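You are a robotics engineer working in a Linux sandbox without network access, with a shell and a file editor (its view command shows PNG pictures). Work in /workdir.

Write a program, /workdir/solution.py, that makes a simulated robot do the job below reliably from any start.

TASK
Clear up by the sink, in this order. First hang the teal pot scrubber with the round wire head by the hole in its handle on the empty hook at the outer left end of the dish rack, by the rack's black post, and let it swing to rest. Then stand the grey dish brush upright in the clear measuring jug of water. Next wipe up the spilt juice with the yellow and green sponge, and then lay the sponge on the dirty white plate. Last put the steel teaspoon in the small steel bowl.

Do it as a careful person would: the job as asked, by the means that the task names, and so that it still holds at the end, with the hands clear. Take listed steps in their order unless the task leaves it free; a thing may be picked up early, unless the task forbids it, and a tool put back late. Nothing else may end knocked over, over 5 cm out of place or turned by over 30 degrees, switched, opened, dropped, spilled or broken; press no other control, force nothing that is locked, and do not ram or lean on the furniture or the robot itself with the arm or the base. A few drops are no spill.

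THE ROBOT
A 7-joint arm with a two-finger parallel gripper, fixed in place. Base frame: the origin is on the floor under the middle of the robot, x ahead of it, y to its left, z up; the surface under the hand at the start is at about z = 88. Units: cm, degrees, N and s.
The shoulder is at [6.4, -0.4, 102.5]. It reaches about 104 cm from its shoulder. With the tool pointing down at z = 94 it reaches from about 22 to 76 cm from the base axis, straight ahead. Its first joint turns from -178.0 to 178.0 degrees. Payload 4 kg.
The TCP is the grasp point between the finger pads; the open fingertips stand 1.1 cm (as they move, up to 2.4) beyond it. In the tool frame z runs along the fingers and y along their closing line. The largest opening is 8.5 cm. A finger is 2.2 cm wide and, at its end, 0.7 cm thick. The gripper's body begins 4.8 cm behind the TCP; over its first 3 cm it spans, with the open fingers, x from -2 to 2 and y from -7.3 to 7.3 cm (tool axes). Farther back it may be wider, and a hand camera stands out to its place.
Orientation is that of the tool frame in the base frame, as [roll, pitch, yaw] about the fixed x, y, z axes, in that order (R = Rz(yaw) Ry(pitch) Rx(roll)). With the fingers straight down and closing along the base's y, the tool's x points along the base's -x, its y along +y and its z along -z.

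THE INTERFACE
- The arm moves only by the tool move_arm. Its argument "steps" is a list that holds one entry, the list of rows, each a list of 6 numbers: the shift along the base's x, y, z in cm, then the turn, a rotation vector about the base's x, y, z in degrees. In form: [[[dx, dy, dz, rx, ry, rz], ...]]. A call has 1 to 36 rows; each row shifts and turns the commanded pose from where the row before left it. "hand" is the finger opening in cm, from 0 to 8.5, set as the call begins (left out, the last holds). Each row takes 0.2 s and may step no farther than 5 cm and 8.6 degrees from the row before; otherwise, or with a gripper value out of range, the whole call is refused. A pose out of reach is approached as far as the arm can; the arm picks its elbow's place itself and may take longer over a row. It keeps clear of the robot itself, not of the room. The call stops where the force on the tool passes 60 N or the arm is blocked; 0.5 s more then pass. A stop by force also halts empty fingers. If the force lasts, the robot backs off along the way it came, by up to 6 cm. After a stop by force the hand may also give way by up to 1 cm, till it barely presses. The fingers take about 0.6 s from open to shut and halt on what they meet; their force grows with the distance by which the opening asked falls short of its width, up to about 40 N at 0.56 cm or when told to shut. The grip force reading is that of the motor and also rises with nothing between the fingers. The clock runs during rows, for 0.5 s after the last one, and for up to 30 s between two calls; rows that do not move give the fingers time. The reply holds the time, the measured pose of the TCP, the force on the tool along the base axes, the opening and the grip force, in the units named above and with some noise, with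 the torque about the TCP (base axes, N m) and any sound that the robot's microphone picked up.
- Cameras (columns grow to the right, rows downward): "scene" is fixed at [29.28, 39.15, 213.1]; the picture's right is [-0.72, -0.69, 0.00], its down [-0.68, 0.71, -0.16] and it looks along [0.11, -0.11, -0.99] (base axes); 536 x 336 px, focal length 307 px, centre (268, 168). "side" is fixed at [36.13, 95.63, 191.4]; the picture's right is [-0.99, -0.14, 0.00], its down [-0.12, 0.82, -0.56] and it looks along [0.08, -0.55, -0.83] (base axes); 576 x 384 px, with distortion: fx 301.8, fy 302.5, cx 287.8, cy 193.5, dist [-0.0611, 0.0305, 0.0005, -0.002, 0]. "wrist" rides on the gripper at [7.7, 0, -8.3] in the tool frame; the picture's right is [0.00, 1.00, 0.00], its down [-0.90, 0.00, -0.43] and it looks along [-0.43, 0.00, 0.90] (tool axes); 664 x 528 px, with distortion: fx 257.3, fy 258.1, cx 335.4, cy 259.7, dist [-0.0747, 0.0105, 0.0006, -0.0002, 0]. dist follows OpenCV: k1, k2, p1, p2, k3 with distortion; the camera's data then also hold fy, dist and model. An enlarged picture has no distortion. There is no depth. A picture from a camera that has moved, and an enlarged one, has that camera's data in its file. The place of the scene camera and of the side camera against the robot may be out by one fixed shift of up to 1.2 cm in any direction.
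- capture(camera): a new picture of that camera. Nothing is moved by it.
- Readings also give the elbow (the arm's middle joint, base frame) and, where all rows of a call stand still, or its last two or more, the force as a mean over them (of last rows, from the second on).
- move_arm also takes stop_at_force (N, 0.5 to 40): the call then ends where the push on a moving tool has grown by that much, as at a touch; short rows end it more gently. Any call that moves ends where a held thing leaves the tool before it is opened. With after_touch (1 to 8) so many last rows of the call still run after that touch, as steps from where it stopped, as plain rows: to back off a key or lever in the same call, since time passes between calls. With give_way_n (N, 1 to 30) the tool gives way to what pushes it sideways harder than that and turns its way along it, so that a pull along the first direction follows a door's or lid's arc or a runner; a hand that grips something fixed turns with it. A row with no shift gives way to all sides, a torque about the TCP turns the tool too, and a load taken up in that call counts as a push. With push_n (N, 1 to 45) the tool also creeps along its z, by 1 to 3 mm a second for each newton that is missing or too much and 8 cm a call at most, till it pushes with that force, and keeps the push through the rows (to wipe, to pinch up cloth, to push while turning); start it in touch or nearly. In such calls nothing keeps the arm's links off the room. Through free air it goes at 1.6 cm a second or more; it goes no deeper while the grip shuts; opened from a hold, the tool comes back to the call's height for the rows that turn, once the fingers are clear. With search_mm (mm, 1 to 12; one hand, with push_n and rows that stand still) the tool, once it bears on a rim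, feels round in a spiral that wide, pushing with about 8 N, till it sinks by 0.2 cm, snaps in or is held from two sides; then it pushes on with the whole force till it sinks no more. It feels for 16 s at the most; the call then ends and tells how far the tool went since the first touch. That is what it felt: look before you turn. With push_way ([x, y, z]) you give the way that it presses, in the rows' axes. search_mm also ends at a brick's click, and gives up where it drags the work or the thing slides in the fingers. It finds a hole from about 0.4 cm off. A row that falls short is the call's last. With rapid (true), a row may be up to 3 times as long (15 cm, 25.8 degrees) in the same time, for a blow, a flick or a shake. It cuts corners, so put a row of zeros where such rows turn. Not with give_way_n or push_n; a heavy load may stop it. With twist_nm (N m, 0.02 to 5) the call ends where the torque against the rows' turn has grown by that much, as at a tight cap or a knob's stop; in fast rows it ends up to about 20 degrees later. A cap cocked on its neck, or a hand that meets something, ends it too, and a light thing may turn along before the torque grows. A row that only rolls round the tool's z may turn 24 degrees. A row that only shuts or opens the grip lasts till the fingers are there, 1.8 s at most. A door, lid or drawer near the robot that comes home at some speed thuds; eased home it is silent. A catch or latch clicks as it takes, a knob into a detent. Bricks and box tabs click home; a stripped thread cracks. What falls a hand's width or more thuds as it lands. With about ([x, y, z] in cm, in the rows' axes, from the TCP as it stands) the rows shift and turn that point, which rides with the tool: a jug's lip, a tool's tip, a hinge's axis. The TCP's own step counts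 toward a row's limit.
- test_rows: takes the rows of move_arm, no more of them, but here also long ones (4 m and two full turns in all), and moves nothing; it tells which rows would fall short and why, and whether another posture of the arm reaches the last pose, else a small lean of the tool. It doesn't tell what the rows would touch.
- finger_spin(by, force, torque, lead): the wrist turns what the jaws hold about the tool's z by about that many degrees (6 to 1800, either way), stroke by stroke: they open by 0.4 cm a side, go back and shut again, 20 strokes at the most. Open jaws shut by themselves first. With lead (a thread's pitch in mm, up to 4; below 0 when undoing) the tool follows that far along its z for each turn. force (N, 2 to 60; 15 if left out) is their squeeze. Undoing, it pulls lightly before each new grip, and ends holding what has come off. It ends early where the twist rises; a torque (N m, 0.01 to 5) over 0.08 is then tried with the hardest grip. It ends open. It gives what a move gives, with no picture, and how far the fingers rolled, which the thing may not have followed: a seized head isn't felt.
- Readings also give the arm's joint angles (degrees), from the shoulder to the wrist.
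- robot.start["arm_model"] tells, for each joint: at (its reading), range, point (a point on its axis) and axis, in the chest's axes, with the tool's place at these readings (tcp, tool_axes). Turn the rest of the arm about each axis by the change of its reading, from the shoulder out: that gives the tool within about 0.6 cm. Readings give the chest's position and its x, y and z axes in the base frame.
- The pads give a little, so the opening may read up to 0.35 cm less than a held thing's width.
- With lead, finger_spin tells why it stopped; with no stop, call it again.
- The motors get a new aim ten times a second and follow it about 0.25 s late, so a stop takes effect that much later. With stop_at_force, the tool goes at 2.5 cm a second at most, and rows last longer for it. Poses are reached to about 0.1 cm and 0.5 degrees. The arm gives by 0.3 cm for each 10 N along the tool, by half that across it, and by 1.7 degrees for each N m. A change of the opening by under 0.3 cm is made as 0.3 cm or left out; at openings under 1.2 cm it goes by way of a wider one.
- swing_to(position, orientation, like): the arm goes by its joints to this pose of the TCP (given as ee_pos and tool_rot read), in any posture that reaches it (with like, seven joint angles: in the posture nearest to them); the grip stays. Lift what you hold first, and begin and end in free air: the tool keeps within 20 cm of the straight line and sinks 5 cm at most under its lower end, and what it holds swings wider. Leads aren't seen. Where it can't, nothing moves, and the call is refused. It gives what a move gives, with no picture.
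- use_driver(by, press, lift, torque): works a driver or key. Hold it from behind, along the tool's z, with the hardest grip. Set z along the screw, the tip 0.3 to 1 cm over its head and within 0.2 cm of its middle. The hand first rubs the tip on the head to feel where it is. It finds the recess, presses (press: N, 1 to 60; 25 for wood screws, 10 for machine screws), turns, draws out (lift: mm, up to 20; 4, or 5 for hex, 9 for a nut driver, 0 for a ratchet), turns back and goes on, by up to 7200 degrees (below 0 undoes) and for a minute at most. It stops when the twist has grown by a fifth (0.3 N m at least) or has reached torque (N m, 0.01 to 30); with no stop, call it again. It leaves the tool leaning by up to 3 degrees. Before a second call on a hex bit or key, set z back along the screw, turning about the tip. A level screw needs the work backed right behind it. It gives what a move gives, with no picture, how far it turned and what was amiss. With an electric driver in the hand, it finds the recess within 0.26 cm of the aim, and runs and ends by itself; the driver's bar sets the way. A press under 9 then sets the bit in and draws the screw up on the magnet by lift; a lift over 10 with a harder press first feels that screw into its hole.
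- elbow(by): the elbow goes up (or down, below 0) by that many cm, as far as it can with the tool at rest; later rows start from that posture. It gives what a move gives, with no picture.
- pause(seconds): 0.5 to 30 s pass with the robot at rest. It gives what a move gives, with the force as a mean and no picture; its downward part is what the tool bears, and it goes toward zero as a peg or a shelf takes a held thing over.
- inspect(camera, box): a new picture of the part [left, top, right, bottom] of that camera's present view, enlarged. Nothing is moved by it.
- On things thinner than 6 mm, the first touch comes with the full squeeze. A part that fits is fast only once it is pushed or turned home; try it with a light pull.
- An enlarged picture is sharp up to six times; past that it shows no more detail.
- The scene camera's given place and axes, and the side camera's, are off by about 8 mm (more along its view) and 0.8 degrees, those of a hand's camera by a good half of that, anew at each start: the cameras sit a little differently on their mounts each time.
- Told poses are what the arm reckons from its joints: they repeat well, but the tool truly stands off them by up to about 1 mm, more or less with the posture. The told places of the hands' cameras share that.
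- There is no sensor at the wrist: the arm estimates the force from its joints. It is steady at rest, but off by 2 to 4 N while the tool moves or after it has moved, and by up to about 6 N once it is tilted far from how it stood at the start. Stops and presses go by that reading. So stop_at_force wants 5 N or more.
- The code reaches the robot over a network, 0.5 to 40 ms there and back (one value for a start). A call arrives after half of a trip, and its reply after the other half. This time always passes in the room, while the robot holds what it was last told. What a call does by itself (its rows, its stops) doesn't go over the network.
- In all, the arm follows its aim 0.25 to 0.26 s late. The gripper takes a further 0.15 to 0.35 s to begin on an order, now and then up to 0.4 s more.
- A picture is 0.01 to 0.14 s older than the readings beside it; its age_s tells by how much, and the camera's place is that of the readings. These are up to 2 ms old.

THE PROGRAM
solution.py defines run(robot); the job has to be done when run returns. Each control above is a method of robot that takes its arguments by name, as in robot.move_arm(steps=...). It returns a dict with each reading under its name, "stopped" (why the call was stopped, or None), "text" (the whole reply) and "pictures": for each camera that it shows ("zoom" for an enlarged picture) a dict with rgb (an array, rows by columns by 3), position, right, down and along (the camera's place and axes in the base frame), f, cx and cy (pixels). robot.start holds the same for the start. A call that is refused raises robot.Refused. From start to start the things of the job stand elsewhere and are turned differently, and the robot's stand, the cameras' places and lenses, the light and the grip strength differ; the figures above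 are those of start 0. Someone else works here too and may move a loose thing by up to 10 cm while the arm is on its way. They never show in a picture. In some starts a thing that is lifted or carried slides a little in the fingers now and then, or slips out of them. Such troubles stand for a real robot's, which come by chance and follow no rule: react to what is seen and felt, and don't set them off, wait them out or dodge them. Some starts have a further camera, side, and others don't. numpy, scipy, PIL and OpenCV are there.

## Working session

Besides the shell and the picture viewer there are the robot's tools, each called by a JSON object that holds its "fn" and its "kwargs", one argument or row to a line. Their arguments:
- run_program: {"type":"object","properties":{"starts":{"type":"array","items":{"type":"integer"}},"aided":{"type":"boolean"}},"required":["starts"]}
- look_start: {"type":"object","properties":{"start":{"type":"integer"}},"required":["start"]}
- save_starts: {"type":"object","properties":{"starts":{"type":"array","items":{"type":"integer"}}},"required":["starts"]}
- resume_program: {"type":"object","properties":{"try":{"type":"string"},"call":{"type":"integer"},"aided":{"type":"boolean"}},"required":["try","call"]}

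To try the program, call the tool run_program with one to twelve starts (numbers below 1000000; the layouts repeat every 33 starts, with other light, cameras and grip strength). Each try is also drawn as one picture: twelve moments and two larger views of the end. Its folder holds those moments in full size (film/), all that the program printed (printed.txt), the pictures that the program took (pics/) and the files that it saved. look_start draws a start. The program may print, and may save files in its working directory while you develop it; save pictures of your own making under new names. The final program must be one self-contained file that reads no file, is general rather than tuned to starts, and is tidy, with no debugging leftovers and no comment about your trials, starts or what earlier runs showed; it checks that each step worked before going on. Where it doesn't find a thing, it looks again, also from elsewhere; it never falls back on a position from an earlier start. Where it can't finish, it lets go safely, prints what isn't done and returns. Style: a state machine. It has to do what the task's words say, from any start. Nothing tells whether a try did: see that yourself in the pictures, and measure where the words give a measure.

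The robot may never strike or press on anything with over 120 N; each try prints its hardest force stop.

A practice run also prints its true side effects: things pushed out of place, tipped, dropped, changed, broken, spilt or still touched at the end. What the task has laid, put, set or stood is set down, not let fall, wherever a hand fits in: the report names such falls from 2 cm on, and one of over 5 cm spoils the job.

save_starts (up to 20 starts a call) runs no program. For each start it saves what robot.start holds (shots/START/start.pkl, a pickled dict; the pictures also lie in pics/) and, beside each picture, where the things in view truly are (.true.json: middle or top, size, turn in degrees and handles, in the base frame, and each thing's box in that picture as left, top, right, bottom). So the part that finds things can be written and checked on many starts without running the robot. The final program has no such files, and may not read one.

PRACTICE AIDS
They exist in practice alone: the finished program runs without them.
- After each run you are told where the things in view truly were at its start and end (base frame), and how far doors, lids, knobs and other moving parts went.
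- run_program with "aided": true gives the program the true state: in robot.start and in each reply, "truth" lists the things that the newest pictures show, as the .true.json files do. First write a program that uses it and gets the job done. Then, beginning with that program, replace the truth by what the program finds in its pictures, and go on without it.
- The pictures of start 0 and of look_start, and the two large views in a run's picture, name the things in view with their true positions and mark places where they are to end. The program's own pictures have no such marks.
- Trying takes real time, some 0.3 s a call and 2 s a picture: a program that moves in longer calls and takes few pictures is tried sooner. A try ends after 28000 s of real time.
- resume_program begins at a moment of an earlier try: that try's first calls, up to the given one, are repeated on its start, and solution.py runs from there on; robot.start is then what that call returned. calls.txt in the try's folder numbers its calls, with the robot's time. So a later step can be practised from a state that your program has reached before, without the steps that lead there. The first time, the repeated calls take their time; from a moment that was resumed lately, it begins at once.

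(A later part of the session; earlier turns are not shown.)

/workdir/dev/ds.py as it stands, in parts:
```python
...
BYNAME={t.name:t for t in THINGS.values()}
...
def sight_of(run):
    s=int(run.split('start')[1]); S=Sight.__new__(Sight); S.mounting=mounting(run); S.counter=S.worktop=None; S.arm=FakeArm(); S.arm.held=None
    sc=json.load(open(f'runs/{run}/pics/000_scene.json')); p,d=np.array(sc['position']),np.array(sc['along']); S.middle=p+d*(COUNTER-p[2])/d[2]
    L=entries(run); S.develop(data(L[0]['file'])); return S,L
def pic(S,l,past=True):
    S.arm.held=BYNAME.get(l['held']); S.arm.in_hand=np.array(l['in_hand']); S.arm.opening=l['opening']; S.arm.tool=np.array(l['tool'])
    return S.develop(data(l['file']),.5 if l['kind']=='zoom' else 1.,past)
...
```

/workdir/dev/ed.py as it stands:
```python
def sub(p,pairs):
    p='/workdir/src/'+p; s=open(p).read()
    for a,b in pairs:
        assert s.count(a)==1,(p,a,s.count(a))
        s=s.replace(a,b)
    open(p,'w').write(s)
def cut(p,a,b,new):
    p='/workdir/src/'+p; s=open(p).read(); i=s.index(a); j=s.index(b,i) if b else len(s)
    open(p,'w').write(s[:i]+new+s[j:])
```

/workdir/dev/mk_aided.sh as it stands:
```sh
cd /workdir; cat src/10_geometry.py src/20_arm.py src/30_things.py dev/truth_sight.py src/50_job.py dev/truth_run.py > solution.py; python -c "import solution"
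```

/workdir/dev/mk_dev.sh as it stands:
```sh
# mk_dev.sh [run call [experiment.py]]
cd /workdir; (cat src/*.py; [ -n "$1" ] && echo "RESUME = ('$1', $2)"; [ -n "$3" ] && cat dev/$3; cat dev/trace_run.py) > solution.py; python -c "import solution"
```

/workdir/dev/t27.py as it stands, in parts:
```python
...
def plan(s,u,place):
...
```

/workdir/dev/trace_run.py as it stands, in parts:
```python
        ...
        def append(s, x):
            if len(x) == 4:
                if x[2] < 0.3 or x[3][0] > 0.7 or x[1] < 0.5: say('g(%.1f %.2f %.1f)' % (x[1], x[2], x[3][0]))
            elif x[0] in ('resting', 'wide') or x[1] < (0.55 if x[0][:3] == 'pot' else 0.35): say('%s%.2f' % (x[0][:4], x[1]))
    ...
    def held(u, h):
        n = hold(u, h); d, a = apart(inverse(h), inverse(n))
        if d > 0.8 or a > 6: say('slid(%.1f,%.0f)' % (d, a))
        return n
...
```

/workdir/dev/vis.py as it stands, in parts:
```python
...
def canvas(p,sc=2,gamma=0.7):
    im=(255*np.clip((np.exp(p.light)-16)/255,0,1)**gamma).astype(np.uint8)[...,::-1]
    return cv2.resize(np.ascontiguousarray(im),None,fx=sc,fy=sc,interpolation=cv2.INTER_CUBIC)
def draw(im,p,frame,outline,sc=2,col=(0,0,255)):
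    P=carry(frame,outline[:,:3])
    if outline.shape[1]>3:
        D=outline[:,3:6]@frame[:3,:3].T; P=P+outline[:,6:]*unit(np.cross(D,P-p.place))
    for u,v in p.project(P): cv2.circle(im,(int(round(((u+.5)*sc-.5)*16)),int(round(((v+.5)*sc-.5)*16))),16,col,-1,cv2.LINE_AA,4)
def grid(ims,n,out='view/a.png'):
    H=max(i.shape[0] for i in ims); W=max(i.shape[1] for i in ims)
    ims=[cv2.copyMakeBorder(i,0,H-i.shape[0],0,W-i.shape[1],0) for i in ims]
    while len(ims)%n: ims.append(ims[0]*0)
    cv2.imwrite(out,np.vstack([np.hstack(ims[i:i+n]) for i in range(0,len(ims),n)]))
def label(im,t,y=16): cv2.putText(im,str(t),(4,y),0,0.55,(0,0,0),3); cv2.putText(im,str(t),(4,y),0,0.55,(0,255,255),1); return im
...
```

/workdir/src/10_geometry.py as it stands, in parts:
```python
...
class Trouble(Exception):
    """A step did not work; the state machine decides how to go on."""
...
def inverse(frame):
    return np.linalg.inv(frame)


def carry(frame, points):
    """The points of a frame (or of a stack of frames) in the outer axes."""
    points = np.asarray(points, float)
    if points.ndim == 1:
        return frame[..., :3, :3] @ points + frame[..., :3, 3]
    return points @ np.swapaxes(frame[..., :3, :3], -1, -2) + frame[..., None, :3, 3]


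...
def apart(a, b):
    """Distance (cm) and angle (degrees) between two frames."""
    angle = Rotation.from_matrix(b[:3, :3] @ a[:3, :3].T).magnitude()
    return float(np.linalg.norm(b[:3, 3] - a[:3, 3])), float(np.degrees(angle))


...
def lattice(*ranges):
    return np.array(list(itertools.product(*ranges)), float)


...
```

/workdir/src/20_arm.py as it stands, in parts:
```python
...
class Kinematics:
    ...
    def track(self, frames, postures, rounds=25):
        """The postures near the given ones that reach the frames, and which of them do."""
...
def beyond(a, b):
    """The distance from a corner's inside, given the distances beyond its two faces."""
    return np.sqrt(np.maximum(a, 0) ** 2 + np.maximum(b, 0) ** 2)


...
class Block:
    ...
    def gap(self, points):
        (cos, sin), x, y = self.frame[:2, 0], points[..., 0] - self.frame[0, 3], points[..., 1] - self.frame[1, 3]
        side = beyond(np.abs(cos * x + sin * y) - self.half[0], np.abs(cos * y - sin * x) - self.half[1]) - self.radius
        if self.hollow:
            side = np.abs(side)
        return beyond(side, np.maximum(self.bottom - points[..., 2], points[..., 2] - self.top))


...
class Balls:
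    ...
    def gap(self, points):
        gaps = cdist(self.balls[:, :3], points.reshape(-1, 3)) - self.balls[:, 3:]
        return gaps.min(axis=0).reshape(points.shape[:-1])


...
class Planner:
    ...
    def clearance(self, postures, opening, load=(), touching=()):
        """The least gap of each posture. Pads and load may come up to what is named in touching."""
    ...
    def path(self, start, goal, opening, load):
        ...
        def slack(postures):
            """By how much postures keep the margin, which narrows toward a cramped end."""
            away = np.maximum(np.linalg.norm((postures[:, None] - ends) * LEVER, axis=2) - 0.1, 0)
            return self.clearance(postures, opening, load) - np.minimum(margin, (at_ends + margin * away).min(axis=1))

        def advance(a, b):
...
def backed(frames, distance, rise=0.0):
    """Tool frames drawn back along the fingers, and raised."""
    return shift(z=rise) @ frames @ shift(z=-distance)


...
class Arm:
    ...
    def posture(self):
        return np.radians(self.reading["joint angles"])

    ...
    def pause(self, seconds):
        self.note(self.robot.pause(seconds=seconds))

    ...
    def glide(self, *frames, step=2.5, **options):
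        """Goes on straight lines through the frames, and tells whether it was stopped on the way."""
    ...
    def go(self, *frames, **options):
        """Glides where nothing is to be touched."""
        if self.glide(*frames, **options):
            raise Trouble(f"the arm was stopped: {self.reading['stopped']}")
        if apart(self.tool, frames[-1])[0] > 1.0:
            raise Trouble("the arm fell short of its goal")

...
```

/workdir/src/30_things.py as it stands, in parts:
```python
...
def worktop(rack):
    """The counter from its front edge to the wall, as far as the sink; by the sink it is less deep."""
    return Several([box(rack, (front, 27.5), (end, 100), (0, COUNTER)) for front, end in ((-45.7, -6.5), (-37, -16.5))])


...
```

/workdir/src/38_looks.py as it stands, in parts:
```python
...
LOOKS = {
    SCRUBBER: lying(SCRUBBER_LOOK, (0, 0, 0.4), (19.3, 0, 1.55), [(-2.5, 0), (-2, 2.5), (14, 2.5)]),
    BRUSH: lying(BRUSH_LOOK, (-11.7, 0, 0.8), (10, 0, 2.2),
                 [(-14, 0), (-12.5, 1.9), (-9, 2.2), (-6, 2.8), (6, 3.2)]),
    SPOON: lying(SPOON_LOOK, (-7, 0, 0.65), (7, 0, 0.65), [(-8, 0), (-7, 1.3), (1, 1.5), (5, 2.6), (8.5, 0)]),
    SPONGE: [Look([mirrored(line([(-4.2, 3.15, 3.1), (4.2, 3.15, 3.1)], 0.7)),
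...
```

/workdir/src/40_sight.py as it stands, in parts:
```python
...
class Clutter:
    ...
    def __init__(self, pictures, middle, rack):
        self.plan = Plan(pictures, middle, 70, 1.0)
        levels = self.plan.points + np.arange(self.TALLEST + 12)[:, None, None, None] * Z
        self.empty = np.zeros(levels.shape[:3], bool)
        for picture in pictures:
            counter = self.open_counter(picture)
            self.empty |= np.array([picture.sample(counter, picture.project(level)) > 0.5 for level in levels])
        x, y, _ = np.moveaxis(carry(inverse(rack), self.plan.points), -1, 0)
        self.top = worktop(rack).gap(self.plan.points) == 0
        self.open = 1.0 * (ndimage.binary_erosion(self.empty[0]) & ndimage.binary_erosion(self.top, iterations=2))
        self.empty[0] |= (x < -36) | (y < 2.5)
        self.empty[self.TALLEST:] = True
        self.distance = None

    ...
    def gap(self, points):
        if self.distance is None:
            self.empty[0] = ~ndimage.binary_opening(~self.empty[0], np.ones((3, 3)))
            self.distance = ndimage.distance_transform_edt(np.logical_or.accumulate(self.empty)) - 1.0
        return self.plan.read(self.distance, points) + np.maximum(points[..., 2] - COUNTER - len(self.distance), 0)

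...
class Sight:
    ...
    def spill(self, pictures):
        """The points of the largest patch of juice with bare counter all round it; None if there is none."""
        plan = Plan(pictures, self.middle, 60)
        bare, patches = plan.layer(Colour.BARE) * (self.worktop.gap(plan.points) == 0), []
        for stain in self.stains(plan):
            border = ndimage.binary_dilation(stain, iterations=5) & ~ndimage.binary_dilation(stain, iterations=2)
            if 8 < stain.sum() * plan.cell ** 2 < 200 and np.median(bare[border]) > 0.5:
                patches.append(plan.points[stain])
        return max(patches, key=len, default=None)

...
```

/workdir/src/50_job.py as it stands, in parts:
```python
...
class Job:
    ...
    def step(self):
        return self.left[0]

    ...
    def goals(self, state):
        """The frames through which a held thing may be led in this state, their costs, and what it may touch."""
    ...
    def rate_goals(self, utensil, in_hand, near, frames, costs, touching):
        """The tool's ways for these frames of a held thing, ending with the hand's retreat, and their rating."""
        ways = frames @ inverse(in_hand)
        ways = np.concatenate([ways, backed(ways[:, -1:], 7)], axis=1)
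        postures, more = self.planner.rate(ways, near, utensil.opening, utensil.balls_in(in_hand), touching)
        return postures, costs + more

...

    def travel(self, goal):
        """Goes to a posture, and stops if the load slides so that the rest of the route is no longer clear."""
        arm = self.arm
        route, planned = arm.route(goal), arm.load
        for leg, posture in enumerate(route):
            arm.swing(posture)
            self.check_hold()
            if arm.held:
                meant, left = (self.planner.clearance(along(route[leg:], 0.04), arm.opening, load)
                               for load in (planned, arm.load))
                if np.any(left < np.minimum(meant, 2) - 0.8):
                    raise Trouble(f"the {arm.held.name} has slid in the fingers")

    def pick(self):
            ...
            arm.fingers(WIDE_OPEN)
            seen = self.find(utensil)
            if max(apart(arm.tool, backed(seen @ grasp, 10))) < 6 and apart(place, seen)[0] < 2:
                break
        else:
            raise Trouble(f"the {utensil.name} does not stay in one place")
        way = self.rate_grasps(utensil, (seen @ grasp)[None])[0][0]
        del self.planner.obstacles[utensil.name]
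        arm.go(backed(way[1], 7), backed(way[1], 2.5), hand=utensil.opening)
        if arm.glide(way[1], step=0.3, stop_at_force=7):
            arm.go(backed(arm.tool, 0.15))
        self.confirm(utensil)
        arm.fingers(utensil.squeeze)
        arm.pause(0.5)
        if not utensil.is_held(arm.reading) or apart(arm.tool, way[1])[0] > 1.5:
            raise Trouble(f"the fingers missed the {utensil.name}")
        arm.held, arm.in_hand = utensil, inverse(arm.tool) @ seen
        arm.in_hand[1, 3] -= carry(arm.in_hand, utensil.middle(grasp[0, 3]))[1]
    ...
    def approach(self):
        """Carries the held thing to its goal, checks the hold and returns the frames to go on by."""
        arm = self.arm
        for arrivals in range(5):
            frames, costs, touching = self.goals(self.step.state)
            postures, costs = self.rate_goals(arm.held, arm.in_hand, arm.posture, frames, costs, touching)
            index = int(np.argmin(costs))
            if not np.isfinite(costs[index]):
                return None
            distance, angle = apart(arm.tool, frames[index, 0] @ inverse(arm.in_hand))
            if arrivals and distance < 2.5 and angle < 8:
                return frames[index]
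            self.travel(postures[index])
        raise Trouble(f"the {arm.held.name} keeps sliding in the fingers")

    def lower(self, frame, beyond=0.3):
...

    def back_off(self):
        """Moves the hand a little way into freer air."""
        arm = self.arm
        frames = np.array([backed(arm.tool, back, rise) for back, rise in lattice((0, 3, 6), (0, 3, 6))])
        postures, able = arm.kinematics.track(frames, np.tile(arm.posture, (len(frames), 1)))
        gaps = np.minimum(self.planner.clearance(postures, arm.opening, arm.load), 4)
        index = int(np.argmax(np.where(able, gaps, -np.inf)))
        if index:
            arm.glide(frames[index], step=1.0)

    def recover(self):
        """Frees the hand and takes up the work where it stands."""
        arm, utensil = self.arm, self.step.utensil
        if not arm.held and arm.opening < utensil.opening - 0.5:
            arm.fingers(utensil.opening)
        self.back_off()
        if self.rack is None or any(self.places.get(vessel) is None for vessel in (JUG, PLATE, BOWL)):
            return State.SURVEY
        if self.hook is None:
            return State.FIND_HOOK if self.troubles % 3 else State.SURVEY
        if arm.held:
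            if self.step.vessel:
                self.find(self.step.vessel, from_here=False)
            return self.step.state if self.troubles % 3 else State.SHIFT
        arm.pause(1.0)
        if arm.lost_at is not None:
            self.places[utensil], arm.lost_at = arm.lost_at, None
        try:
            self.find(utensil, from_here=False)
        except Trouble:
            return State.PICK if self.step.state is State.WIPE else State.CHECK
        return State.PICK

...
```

```bash
cd /workdir/dev; export OMP_NUM_THREADS=1 OPENBLAS_NUM_THREADS=1; cat > t58.py <<'E'
# t58.py run t0 t1: hold estimates
from ds import *
run=sys.argv[1]; S,L=sight_of(run); ims=[]; last=None
for l,n in zip(L,L[1:]):
    if l['stack'][0]=='hold' and float(sys.argv[2])<=l['clock']<=float(sys.argv[3]) and n['held']:
        H=np.array(n['in_hand']); T=np.array(l['tool']); u=BYNAME[l['held']]; t=l['truth'].get(l['held'])
        d=inverse(np.array(l['in_hand']))@H
        print(round(l['clock']),l['stack'][3:5],T[:3,3].round(1),Rotation.from_matrix(T[:3,:3]).as_euler('xyz',degrees=True).round(),'change',Rotation.from_matrix(d[:3,:3]).as_rotvec(degrees=True).round(),d[:3,3].round(1),'true centre in thing',t and carry(inverse(T@H),t['centre']).round(1))
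        p=pic(S,l,False); im=canvas(p,1,.8)
        for o in LOOKS[u][0].outlines: draw(im,p,T@H,o,1)
        ims.append(label(im[:400,200:470].copy(),round(l['clock'])))
grid(ims[:12],6)
E
python t58.py 045_start126 315 400
```

```text
Traceback (most recent call last):
  File "/workdir/dev/t58.py", line 3, in <module>
    run=sys.argv[1]; S,L=sight_of(run); ims=[]; last=None
                         ~~~~~~~~^^^^^
  File "/workdir/dev/ds.py", line 55, in sight_of
    sc=json.load(open(f'runs/{run}/pics/000_scene.json')); p,d=np.array(sc['position']),np.array(sc['along']); S.middle=p+d*(COUNTER-p[2])/d[2]
                 ~~~~^^^^^^^^^^^^^^^^^^^^^^^^^^^^^^^^^^^
FileNotFoundError: [Errno 2] No such file or directory: 'runs/045_start126/pics/000_scene.json'
```

View /workdir/view/a.png

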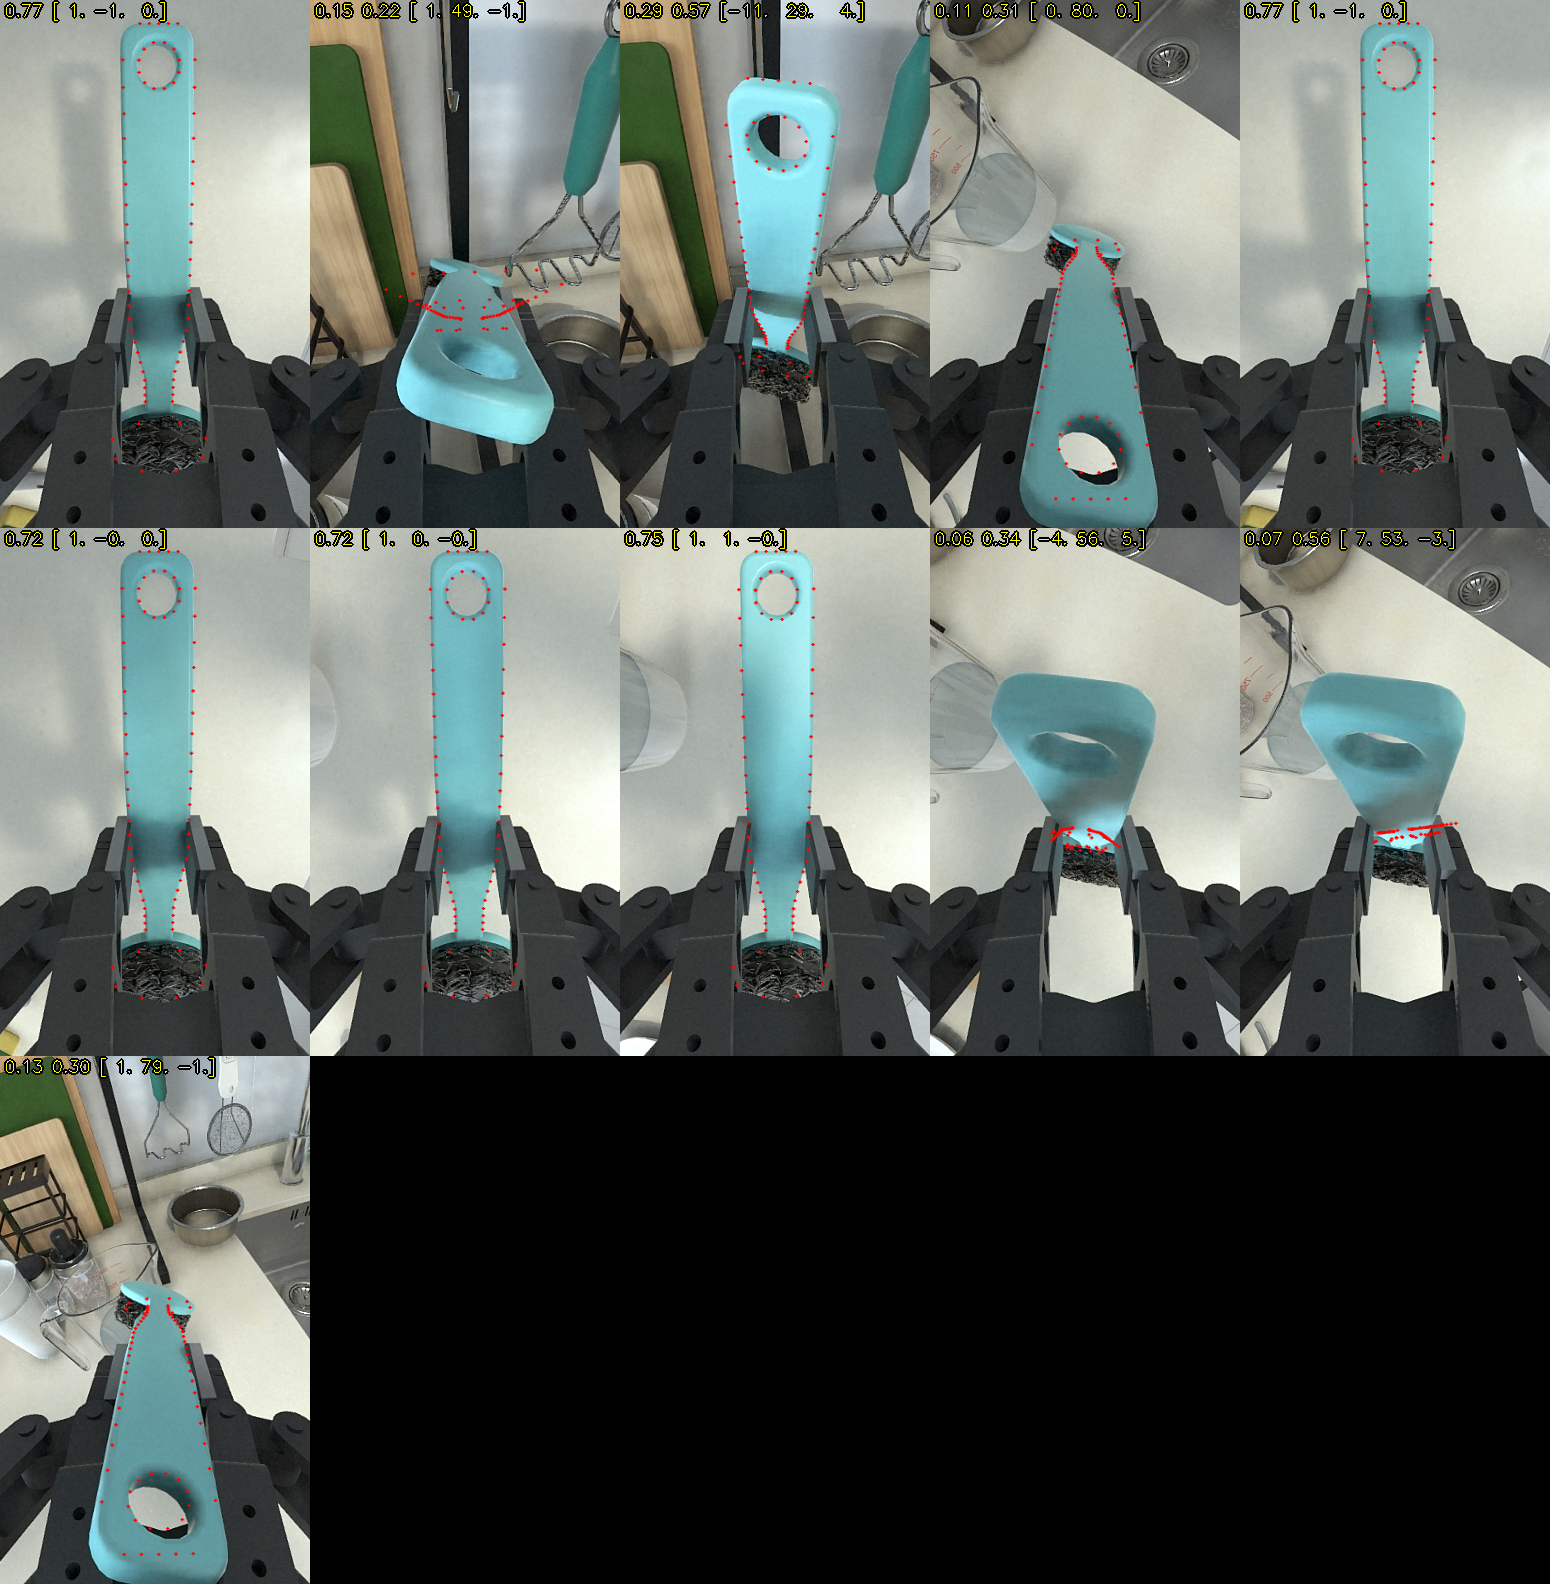

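```bash
cd /workdir/dev; export OMP_NUM_THREADS=1 OPENBLAS_NUM_THREADS=1; cp ../runs/038_start126/pics/000_* ../runs/045_start126/pics/; python t58.py 045_start126 315 400
```

```text
Traceback (most recent call last):
  File "/workdir/dev/t58.py", line 3, in <module>
    run=sys.argv[1]; S,L=sight_of(run); ims=[]; last=None
                         ~~~~~~~~^^^^^
  File "/workdir/dev/ds.py", line 56, in sight_of
    L=entries(run); S.develop(data(L[0]['file'])); return S,L
  File "/workdir/dev/ds.py", line 6, in entries
    assert len(fs)==len(L),(run,len(fs),len(L))
           ^^^^^^^^^^^^^^^
AssertionError: ('045_start126', 94, 93)
```

```bash
cd /workdir/dev; export OMP_NUM_THREADS=1 OPENBLAS_NUM_THREADS=1; sed -i 's/    assert len(fs)==len(L),(run,len(fs),len(L))/    fs=fs[len(fs)-len(L):]/' ds.py; python t58.py 045_start126 315 400
```

```text
316 ['travel', 'approach'] [ 65.   16.7 125.3] [ 179.   33. -151.] change [2. 2. 0.] [-0.5  0.1 -0.2] true centre in thing [ 0.7 -0.1  1.5]
318 ['travel', 'approach'] [ 62.   15.3 124. ] [ 174.   37. -136.] change [-1. -2. -0.] [ 0.1 -0.  -0. ] true centre in thing [ 0.6 -0.1  1.5]
320 ['travel', 'approach'] [ 60.2  13.9 125.8] [ 178.   50. -120.] change [-1. -0. -0.] [ 0.2 -0.1 -0.2] true centre in thing [ 0.4 -0.   1.7]
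323 ['travel', 'approach'] [ 61.9  15.3 123.9] [ 174.   37. -136.] change [ 2. -0.  0.] [-0.   0.1 -0. ] true centre in thing [ 0.5 -0.1  1.7]
326 ['travel', 'approach'] [ 64.7  16.5 125.1] [ 178.   32. -152.] change [-5. -2.  0.] [-0.2 -0.3 -0.1] true centre in thing [ 0.8 -0.1  1.9]
328 ['travel', 'approach'] [ 62.7  17.9 124.9] [ 179.   35. -125.] change [ 2. -0.  0.] [-0.   0.2 -0. ] true centre in thing [ 0.8 -0.1  1.9]
333 ['travel', 'look_at'] [ 44.4  37.5 117.4] [170.  29. -94.] change [ 1.  5. -1.] [ 0.2 -0.  -0.3] true centre in thing [ 0.4 -0.1  1.8]
337 ['travel', 'look_at'] [ 43.3  32.4 114.9] [-155.    5.  -56.] change [ 1. -0.  0.] [-0.3  0.   1.4] true centre in thing [ 0.7 -0.1  0.2]
339 ['travel', 'look_at'] [ 47.4  21.6 118.2] [-147.  -12.  -55.] change [ 0. -0. -0.] [ 0.3 -0.  -0.2] true centre in thing [ 0.4 -0.   0.5]
342 ['travel', 'shift'] [ 36.   10.1 109.6] [-173.  -11.  -75.] change [-0.  4. -0.] [ 0.3 -0.  -0.3] true centre in thing [ 0.1 -0.1  0.5]
396 ['pick', 'g'] [38.  32.5 97.6] [180. -15. -95.] change [-2.  4. -0.] [-1.1 -0.  -0.3] true centre in thing [ 1.2 -0.   2.1]
399 ['travel', 'shift'] [39.  19.1 95.3] [176. -17. -88.] change [-3. -1. -0.] [-0.2 -0.1 -0.1] true centre in thing [1.5 0.  2.3]
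```

```bash
cd /workdir/dev; export OMP_NUM_THREADS=1 OPENBLAS_NUM_THREADS=1; python - <<'E'
from ed import *
sub('20_arm.py',[('''    """The distance from a corner's inside, given the distances beyond its two faces."""
    return np.sqrt(np.maximum(a, 0) ** 2 + np.maximum(b, 0) ** 2)
''','''    """The distance from a corner, below 0 inside it, given the distances beyond its two faces."""
    return np.sqrt(np.maximum(a, 0) ** 2 + np.maximum(b, 0) ** 2) + np.minimum(np.maximum(a, b), 0)
'''),
('''            return self.clearance(postures, opening, load) - np.minimum(margin, (at_ends + margin * away).min(axis=1))
''','''            needed = np.maximum(at_ends + margin * away, np.minimum(at_ends + 8 * away, 0)).min(axis=1)
            return self.clearance(postures, opening, load) - np.minimum(needed, margin)
''')])
sub('40_sight.py',[('''            self.distance = ndimage.distance_transform_edt(np.logical_or.accumulate(self.empty)) - 1.0
''','''            free = np.logical_or.accumulate(self.empty)
            self.distance = ndimage.distance_transform_edt(free) - np.maximum(ndimage.distance_transform_edt(~free), 1)
'''),("worktop(rack).gap(self.plan.points) == 0","worktop(rack).gap(self.plan.points) <= 0"),("(self.worktop.gap(plan.points) == 0)","(self.worktop.gap(plan.points) <= 0)")])
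cut('50_job.py','    def back_off(self):','    def recover(self):','')
sub('50_job.py',[('''    def travel(self, goal):
        """Goes to a posture, and stops if the load slides so that the rest of the route is no longer clear."""
        arm = self.arm
''','''    def back_off(self):
        """Moves the hand a little way, up or back along the fingers, into freer air."""
        arm, choices = self.arm, lattice((0, 3, 6), (0, 3, 6, 10, 14))
        frames = np.array([backed(arm.tool, *share * choice) for choice in choices for share in (0.25, 0.5, 0.75, 1)])
        postures, able = arm.kinematics.track(frames, np.tile(arm.posture, (len(frames), 1)))
        gaps = np.where(able, np.minimum(self.planner.clearance(postures, arm.opening, arm.load), 3), -np.inf)
        index = int(np.argmax(gaps.reshape(-1, 4) @ (0.2, 0.2, 0.2, 1) - 0.12 * choices.sum(axis=1)))
        if index:
            arm.glide(backed(arm.tool, *choices[index]), step=0.5, stop_at_force=15)

    def travel(self, goal):
        """Goes to a posture, and stops if the load slides so that the rest of the route is no longer clear."""
        arm = self.arm
        if self.planner.clearance(arm.posture[None], arm.opening, arm.load)[0] < -0.4:
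            self.back_off()
'''),
('''        arm.go(backed(way[1], 7), backed(way[1], 2.5), hand=utensil.opening)
''','''        arm.go(backed(way[1], 7), hand=utensil.opening)
        arm.go(backed(way[1], 2.5), step=0.5, stop_at_force=10)
''')])
cut('50_job.py','        for arrivals in range(5):','        raise Trouble(f"the {arm.held.name} keeps sliding','''        frames, costs, touching = self.goals(self.step.state)
        for _ in range(5):
            postures, totals = self.rate_goals(arm.held, arm.in_hand, arm.posture, frames, costs, touching)
            here = np.all(np.array([apart(arm.tool @ arm.in_hand, first) for first in frames[:, 0]]) < (3, 8), axis=1)
            index = int(np.argmin(totals - 0.5 * here))
            if not np.isfinite(totals[index]):
                return None
            if here[index]:
                return frames[index]
            self.travel(postures[index])
''')
E
cat fake.py | head -70
```

```text
# kinematic stand-in for the robot: checks planning and the state machine offline.  fake.py mode starts...
import sys,pickle,time,glob,io,contextlib,os; sys.path[:0]=['/workdir','/workdir/dev']
from room import things,frame as roomframe
from ds import *
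class World:
    class Refused(Exception): pass
    def __init__(s,n,mode,seed):
        s.start=pickle.load(open(f'/workdir/shots/{n}/start.pkl','rb')); s.k=Kinematics(s.start); s.g=g=np.random.default_rng([n,seed]); s.mode=mode
        s.q=np.radians(s.start['joint angles']); s.w=8.5; s.clock=0; T=things(n); s.calls=0; s.rack=true_frame(T,'rack'); s.out=[]
        s.P={t:true_frame(T,t.name) for t in THINGS.values()}
        if s.P[JUG] is None: s.P[JUG]=s.rack@shift(g.uniform(-19,-7),g.uniform(-5,5))@turn(Z,g.uniform(0,360))
        s.P[BEAKER]=s.rack@shift(-5.5,22.4); r=s.rack
        s.clutter=Several([box(r,(-1.5,6),(10,24),(COUNTER,103.5)),box(r,(8.5,25),(13,26),(COUNTER,108.5)),Block(r@shift(9.5,33.3),(0,0),6,COUNTER,97.5),Block(r@shift(7.5,50.3),(0,0),6,COUNTER,101.5),Block(r@shift(7.2,61.8),(0,0),5,COUNTER,97.5)])
        s.held=None; s.slip=None
        for t in THINGS.values():
            if t.name.split()[-1] in mode: s.P[t]=s.free(t,s.P[t],10,30)
    def on_counter(s,pts):
        x,y,_=np.moveaxis(carry(inverse(s.rack),pts),-1,0); return (x>-43)&(y>-8)&(x<20)&(y<75)
    def free(s,t,F,reach,yaw):
        for _ in range(500):
            a=s.g.uniform(0,6.3); m=LOOKS[t][0].middle*(1,1,0); G=shift(*(reach*s.g.uniform(.1,1)**.5*np.array([np.cos(a),np.sin(a)])))@F@pose(m)@turn(Z,s.g.uniform(-yaw,yaw))@pose(-m)
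            B=t.balls_in(G) if isinstance(t,Utensil) else np.insert(carry(G,circle(t.radius,1,16)),3,.5,axis=1)
            obs=[u.obstacle(f) for u,f in s.P.items() if u is not t]+[s.clutter,*furniture(s.rack).values()]
            if s.on_counter(B[:,:3]).all() and all((o.gap(B[:,:3])-B[:,3]).min()>0 for o in obs): return G
            reach+=0.02
        return F
    tool=property(lambda s:s.k.forward(s.q[None])[0][0])
    def rd(s,stopped=None):
        F=s.tool; s.calls+=1
        if s.held and s.slip is not None and s.calls>s.slip:
            t=s.held; G=F@s.in_hand; s.P[t]=s.free(t,shift(*G[:2,3],COUNTER)@turn(Z,heading(G[:3,0])),4,40); s.held=None; s.w=0; s.out.append('slip'); s.slip=None
        return {'ee_pos':F[:3,3],'tool_rot':Rotation.from_matrix(F[:3,:3]).as_euler('xyz',degrees=True),'joint angles':np.degrees(s.q),'grip_width':s.w,'finger_force':30,'stopped':stopped,'clock':s.clock}
    def pause(s,seconds): s.clock+=seconds; return s.rd()
    def move_arm(s,steps,hand=None,stop_at_force=None):
        u=s.job.step.utensil if s.job.left else None
        if hand is not None:
            if u and hand==u.squeeze and not s.held:
                s.held=u; s.in_hand=inverse(s.tool)@s.P[u]; s.w=u.width if u.squeeze==0 else u.squeeze+.15
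                s.slip=s.calls+s.g.integers(2,5) if 'slip' in s.mode and s.g.random()<.4 else None
            else:
                s.w=hand
                if s.held: s.P[s.held]=s.tool@s.in_hand; s.held=None
        F=s.tool
        for r in steps[0]:
            assert np.linalg.norm(r[:3])<=5 and np.linalg.norm(r[3:])<=8.6
            F=pose(F[:3,3]+r[:3],Rotation.from_rotvec(r[3:],degrees=True).as_matrix()@F[:3,:3]); q,ok=s.k.track(F[None],s.q[None]); s.q=q[0]; s.clock+=.2
            if not ok[0] and s.out[-1:]!=['short']: s.out.append('short')
        s.clock+=.5
        return s.rd('as much as was asked' if stop_at_force==5 else None)
    def swing_to(s,position,orientation,like):
        s.clock+=0.6+0.05*np.abs(np.array(like)-np.degrees(s.q)).max(); s.q=np.radians(like); return s.rd()
class Clutter(Clutter):
    def __init__(s,p,middle,rack): s.plan=Plan([],middle,70,1.); x,y,_=np.moveaxis(carry(inverse(rack),s.plan.points),-1,0); s.top=(x>-43)&(y>-8)
    def forget(s,o): pass
    def gap(s,p): return W.clutter.gap(p)
    def bare(s,p):
        obs=[u.obstacle(f) for u,f in W.P0.items()]+[W.clutter]
        return np.all(W.on_counter(p)&(np.min([o.gap(p) for o in obs],axis=0)>1),axis=1)
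class Sight:
    def __init__(s,robot,arm):
        sc=robot.start['pictures']['scene']; p,d=np.array(sc['position']),np.array(sc['along']); s.middle=p+d*(COUNTER-p[2])/d[2]
    def picture(s): return type('P',(),{})()
    def enlarged(s,*a): pass
    def rack(s,p): return W.rack
    def locate(s,t,p=None): return W.P[t]
    search=locate
    def gone(s,*a): return False
    def spill(s,p): return carry(W.rack@shift(-27,30.8),circle(4.2))
    def traces(s,p): return None
    def hook(s,p,g): return W.rack@HOOK_ON_RACK
```

```bash
cd /workdir/dev; export OMP_NUM_THREADS=1 OPENBLAS_NUM_THREADS=1; sed -n 70,100p fake.py; (timeout 560 python fake.py none 0 "range(33)" > /tmp/f1.txt 2>&1 &  timeout 560 python fake.py slip,jug,brush,scrubber 1 "range(0,33,2)" > /tmp/f2.txt 2>&1; wait); cut -c1-200 /tmp/f1.txt; echo; cut -c1-260 /tmp/f2.txt
```

```text
    def hook(s,p,g): return W.rack@HOOK_ON_RACK
    def hold(s,u,h): return h
    def hanging(s,h): return on_hook(h,1.3,-1.25,0)
    def resting(s,u,v,p): return W.P[u] if np.linalg.norm((W.P[u]-p)[:2,3])<12 else None
import vis; vis.Sight=Sight; vis.Clutter=Clutter
class Traced(Job):
    def rate_goals(s,u,h,near,*a):
        p,c=Job.rate_goals(s,u,h,near,*a)
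        if s.arm.held and os.environ.get('V'): W.out.append('%s %.1f(%d)'%(s.step.state.name,c.min(),np.isfinite(c).sum()))
        return p,c
    def shift(s): W.out.append('SHIFT '+s.step.utensil.name); return Job.shift(s)
def go(n,mode,seed=0):
    global W
    W=World(n,mode,seed); W.P0=dict(W.P); W.job=job=Traced(W); b=io.StringIO()
    with contextlib.redirect_stdout(b): job.run()
    L=[l for l in b.getvalue().splitlines() if 'slipped' not in l]; L=[l for i,l in enumerate(L) if l not in L[:i] and not(l.startswith('not done') and L[i-1].startswith('not done'))]
    o=[x for x in W.out if x!='slip']
    if os.environ.get('T'): o.append('clock %.0f calls %d'%(W.clock,W.calls))
    if L or o: print(n,seed,' '.join(o[:8]),'|','; '.join(L),flush=True)
    return W
if __name__=='__main__':
    mode,seed=sys.argv[1],int(sys.argv[2])
    for n in eval(sys.argv[3]): go(n,mode,seed)
1 0 SHIFT dish brush | 
4 0 SHIFT dish brush | 
6 0 SHIFT dish brush | 
21 0 SHIFT dish brush | 
26 0 SHIFT dish brush | 

2 1 SHIFT pot scrubber | 
6 1 SHIFT pot scrubber SHIFT dish brush SHIFT dish brush | 
10 1 SHIFT dish brush | 
26 1 short SHIFT dish brush | 
32 1 SHIFT pot scrubber SHIFT dish brush | 
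```

```bash
cd /workdir/dev; cat > exp7.py <<'E'

def EXPERIMENT(job, known, say):
    def exp():
        job.arm.pause(0.5)
    job.survey = exp
E
sh mk_dev.sh 038_start126 36 exp7.py
```

```text
(no output)
```

{"fn": "resume_program", "kwargs": {
  "try": "045_start126",
  "call": 47,
  "aided": true
}}

```text
start 126: the program ran to its end; ended at 422 s after 224 calls; force stops 0; side effects: none; picture: runs/046_start126/film.png
truly, at the start (base frame, cm): pot scrubber middle [36.5, 12.9, 89.4], turned 0.0 degrees; can opener hook top [86.0, 3.0, 116.7], turned -90.0 degrees; dish brush middle [62.5, 42.2, 90.0], turned 1.0 degrees; sponge middle [57.9, 57.2, 89.6]; lunch plate middle [34.8, 52.9, 89.0], turned 86.0 degrees; teaspoon middle [29.8, 38.9, 88.7], turned 180.0 degrees; steel bowl middle [81.5, -10.0, 90.7], turned -90.0 degrees; plastic beaker middle [64.5, 24.6, 97.7], turned -90.0 degrees
truly, at the end (base frame, cm): pot scrubber middle [86.7, 2.9, 105.3], turned -91.0 degrees; can opener hook top [86.0, 3.0, 116.7], turned -90.0 degrees; dish brush middle [56.5, 9.8, 99.8], turned -85.0 degrees; sponge middle [34.9, 53.3, 90.2]; lunch plate middle [34.8, 52.9, 89.0], turned 86.0 degrees; teaspoon middle [80.2, -12.7, 91.9], turned 69.0 degrees; steel bowl middle [81.1, -9.9, 90.7], turned -91.0 degrees; patterned bowl middle [79.6, -10.9, 127.3], turned 94.0 degrees; rice bowl middle [79.6, -6.9, 128.1], turned -66.0 degrees; measuring jug middle [56.0, 8.7, 95.2], turned 93.0 degrees; marbled dish middle [80.3, -16.8, 128.6], turned 96.0 degrees; ribbed glass middle [84.4, -25.0, 130.3], turned -90.0 degrees
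truly, parts that move: cutlery drawer slides from 0 (shut) to 420 (open) mm: 0 at the start, 0 to 0 on the way, 0 at the end; tap spout turns from 0 (shut) to 35 (open) degrees: 0 at the start, 0 to 0 on the way, 0 at the end; spray bottle trigger turns from 0 (shut) to 20 (open) degrees: -0 at the start, -0 to -0 on the way, -0 at the end; tea drawer slides from 0 (shut) to 420 (open) mm: 0 at the start, 0 to 0 on the way, 0 at the end; kettle switch turns from 0 (shut) to 14 (open) degrees: 0 at the start, 0 to 0 on the way, 0 at the end; utensil drawer slides from 0 (shut) to 420 (open) mm: 0 at the start, 0 to 0 on the way, 0 at the end; tap lever turns from 0 (shut) to 48 (open) degrees: 0 at the start, 0 to 0 on the way, 0 at the end
SURVEY@36
survey: the pot scrubber slipped out of the fingers
RECOVER@37 scrubber!0.7,-180 PICK@42 scrubber!0.4,180 SHIFT@55 pot 0.37 wide0.37 slid(0.4,8) FIND_HOOK@67 PICK@77 scrubber!0.2,-179 slid(1.2,7) HANG@93 SHIFT@93 FIND_HOOK@100 PICK@110 scrubber!0.3,-179 slid(0.7,6) HANG@125 CHECK@148 PICK@158 slid(2.0,2) STAND@173 slid(0.9,3) slid(0.8,2) CHECK@192 rest0.52 PICK@195 WIPE@207 CHECK@217 LAY@219 CHECK@228 rest0.83 PICK@231 PUT@241 g(0.7 0.27 0.0) CHECK@253 rest0.51 PARK@256 tilt 59 clock 422 cpu 30
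```

```bash
cd /workdir/dev; sh mk_dev.sh
```

```text
(no output)
```

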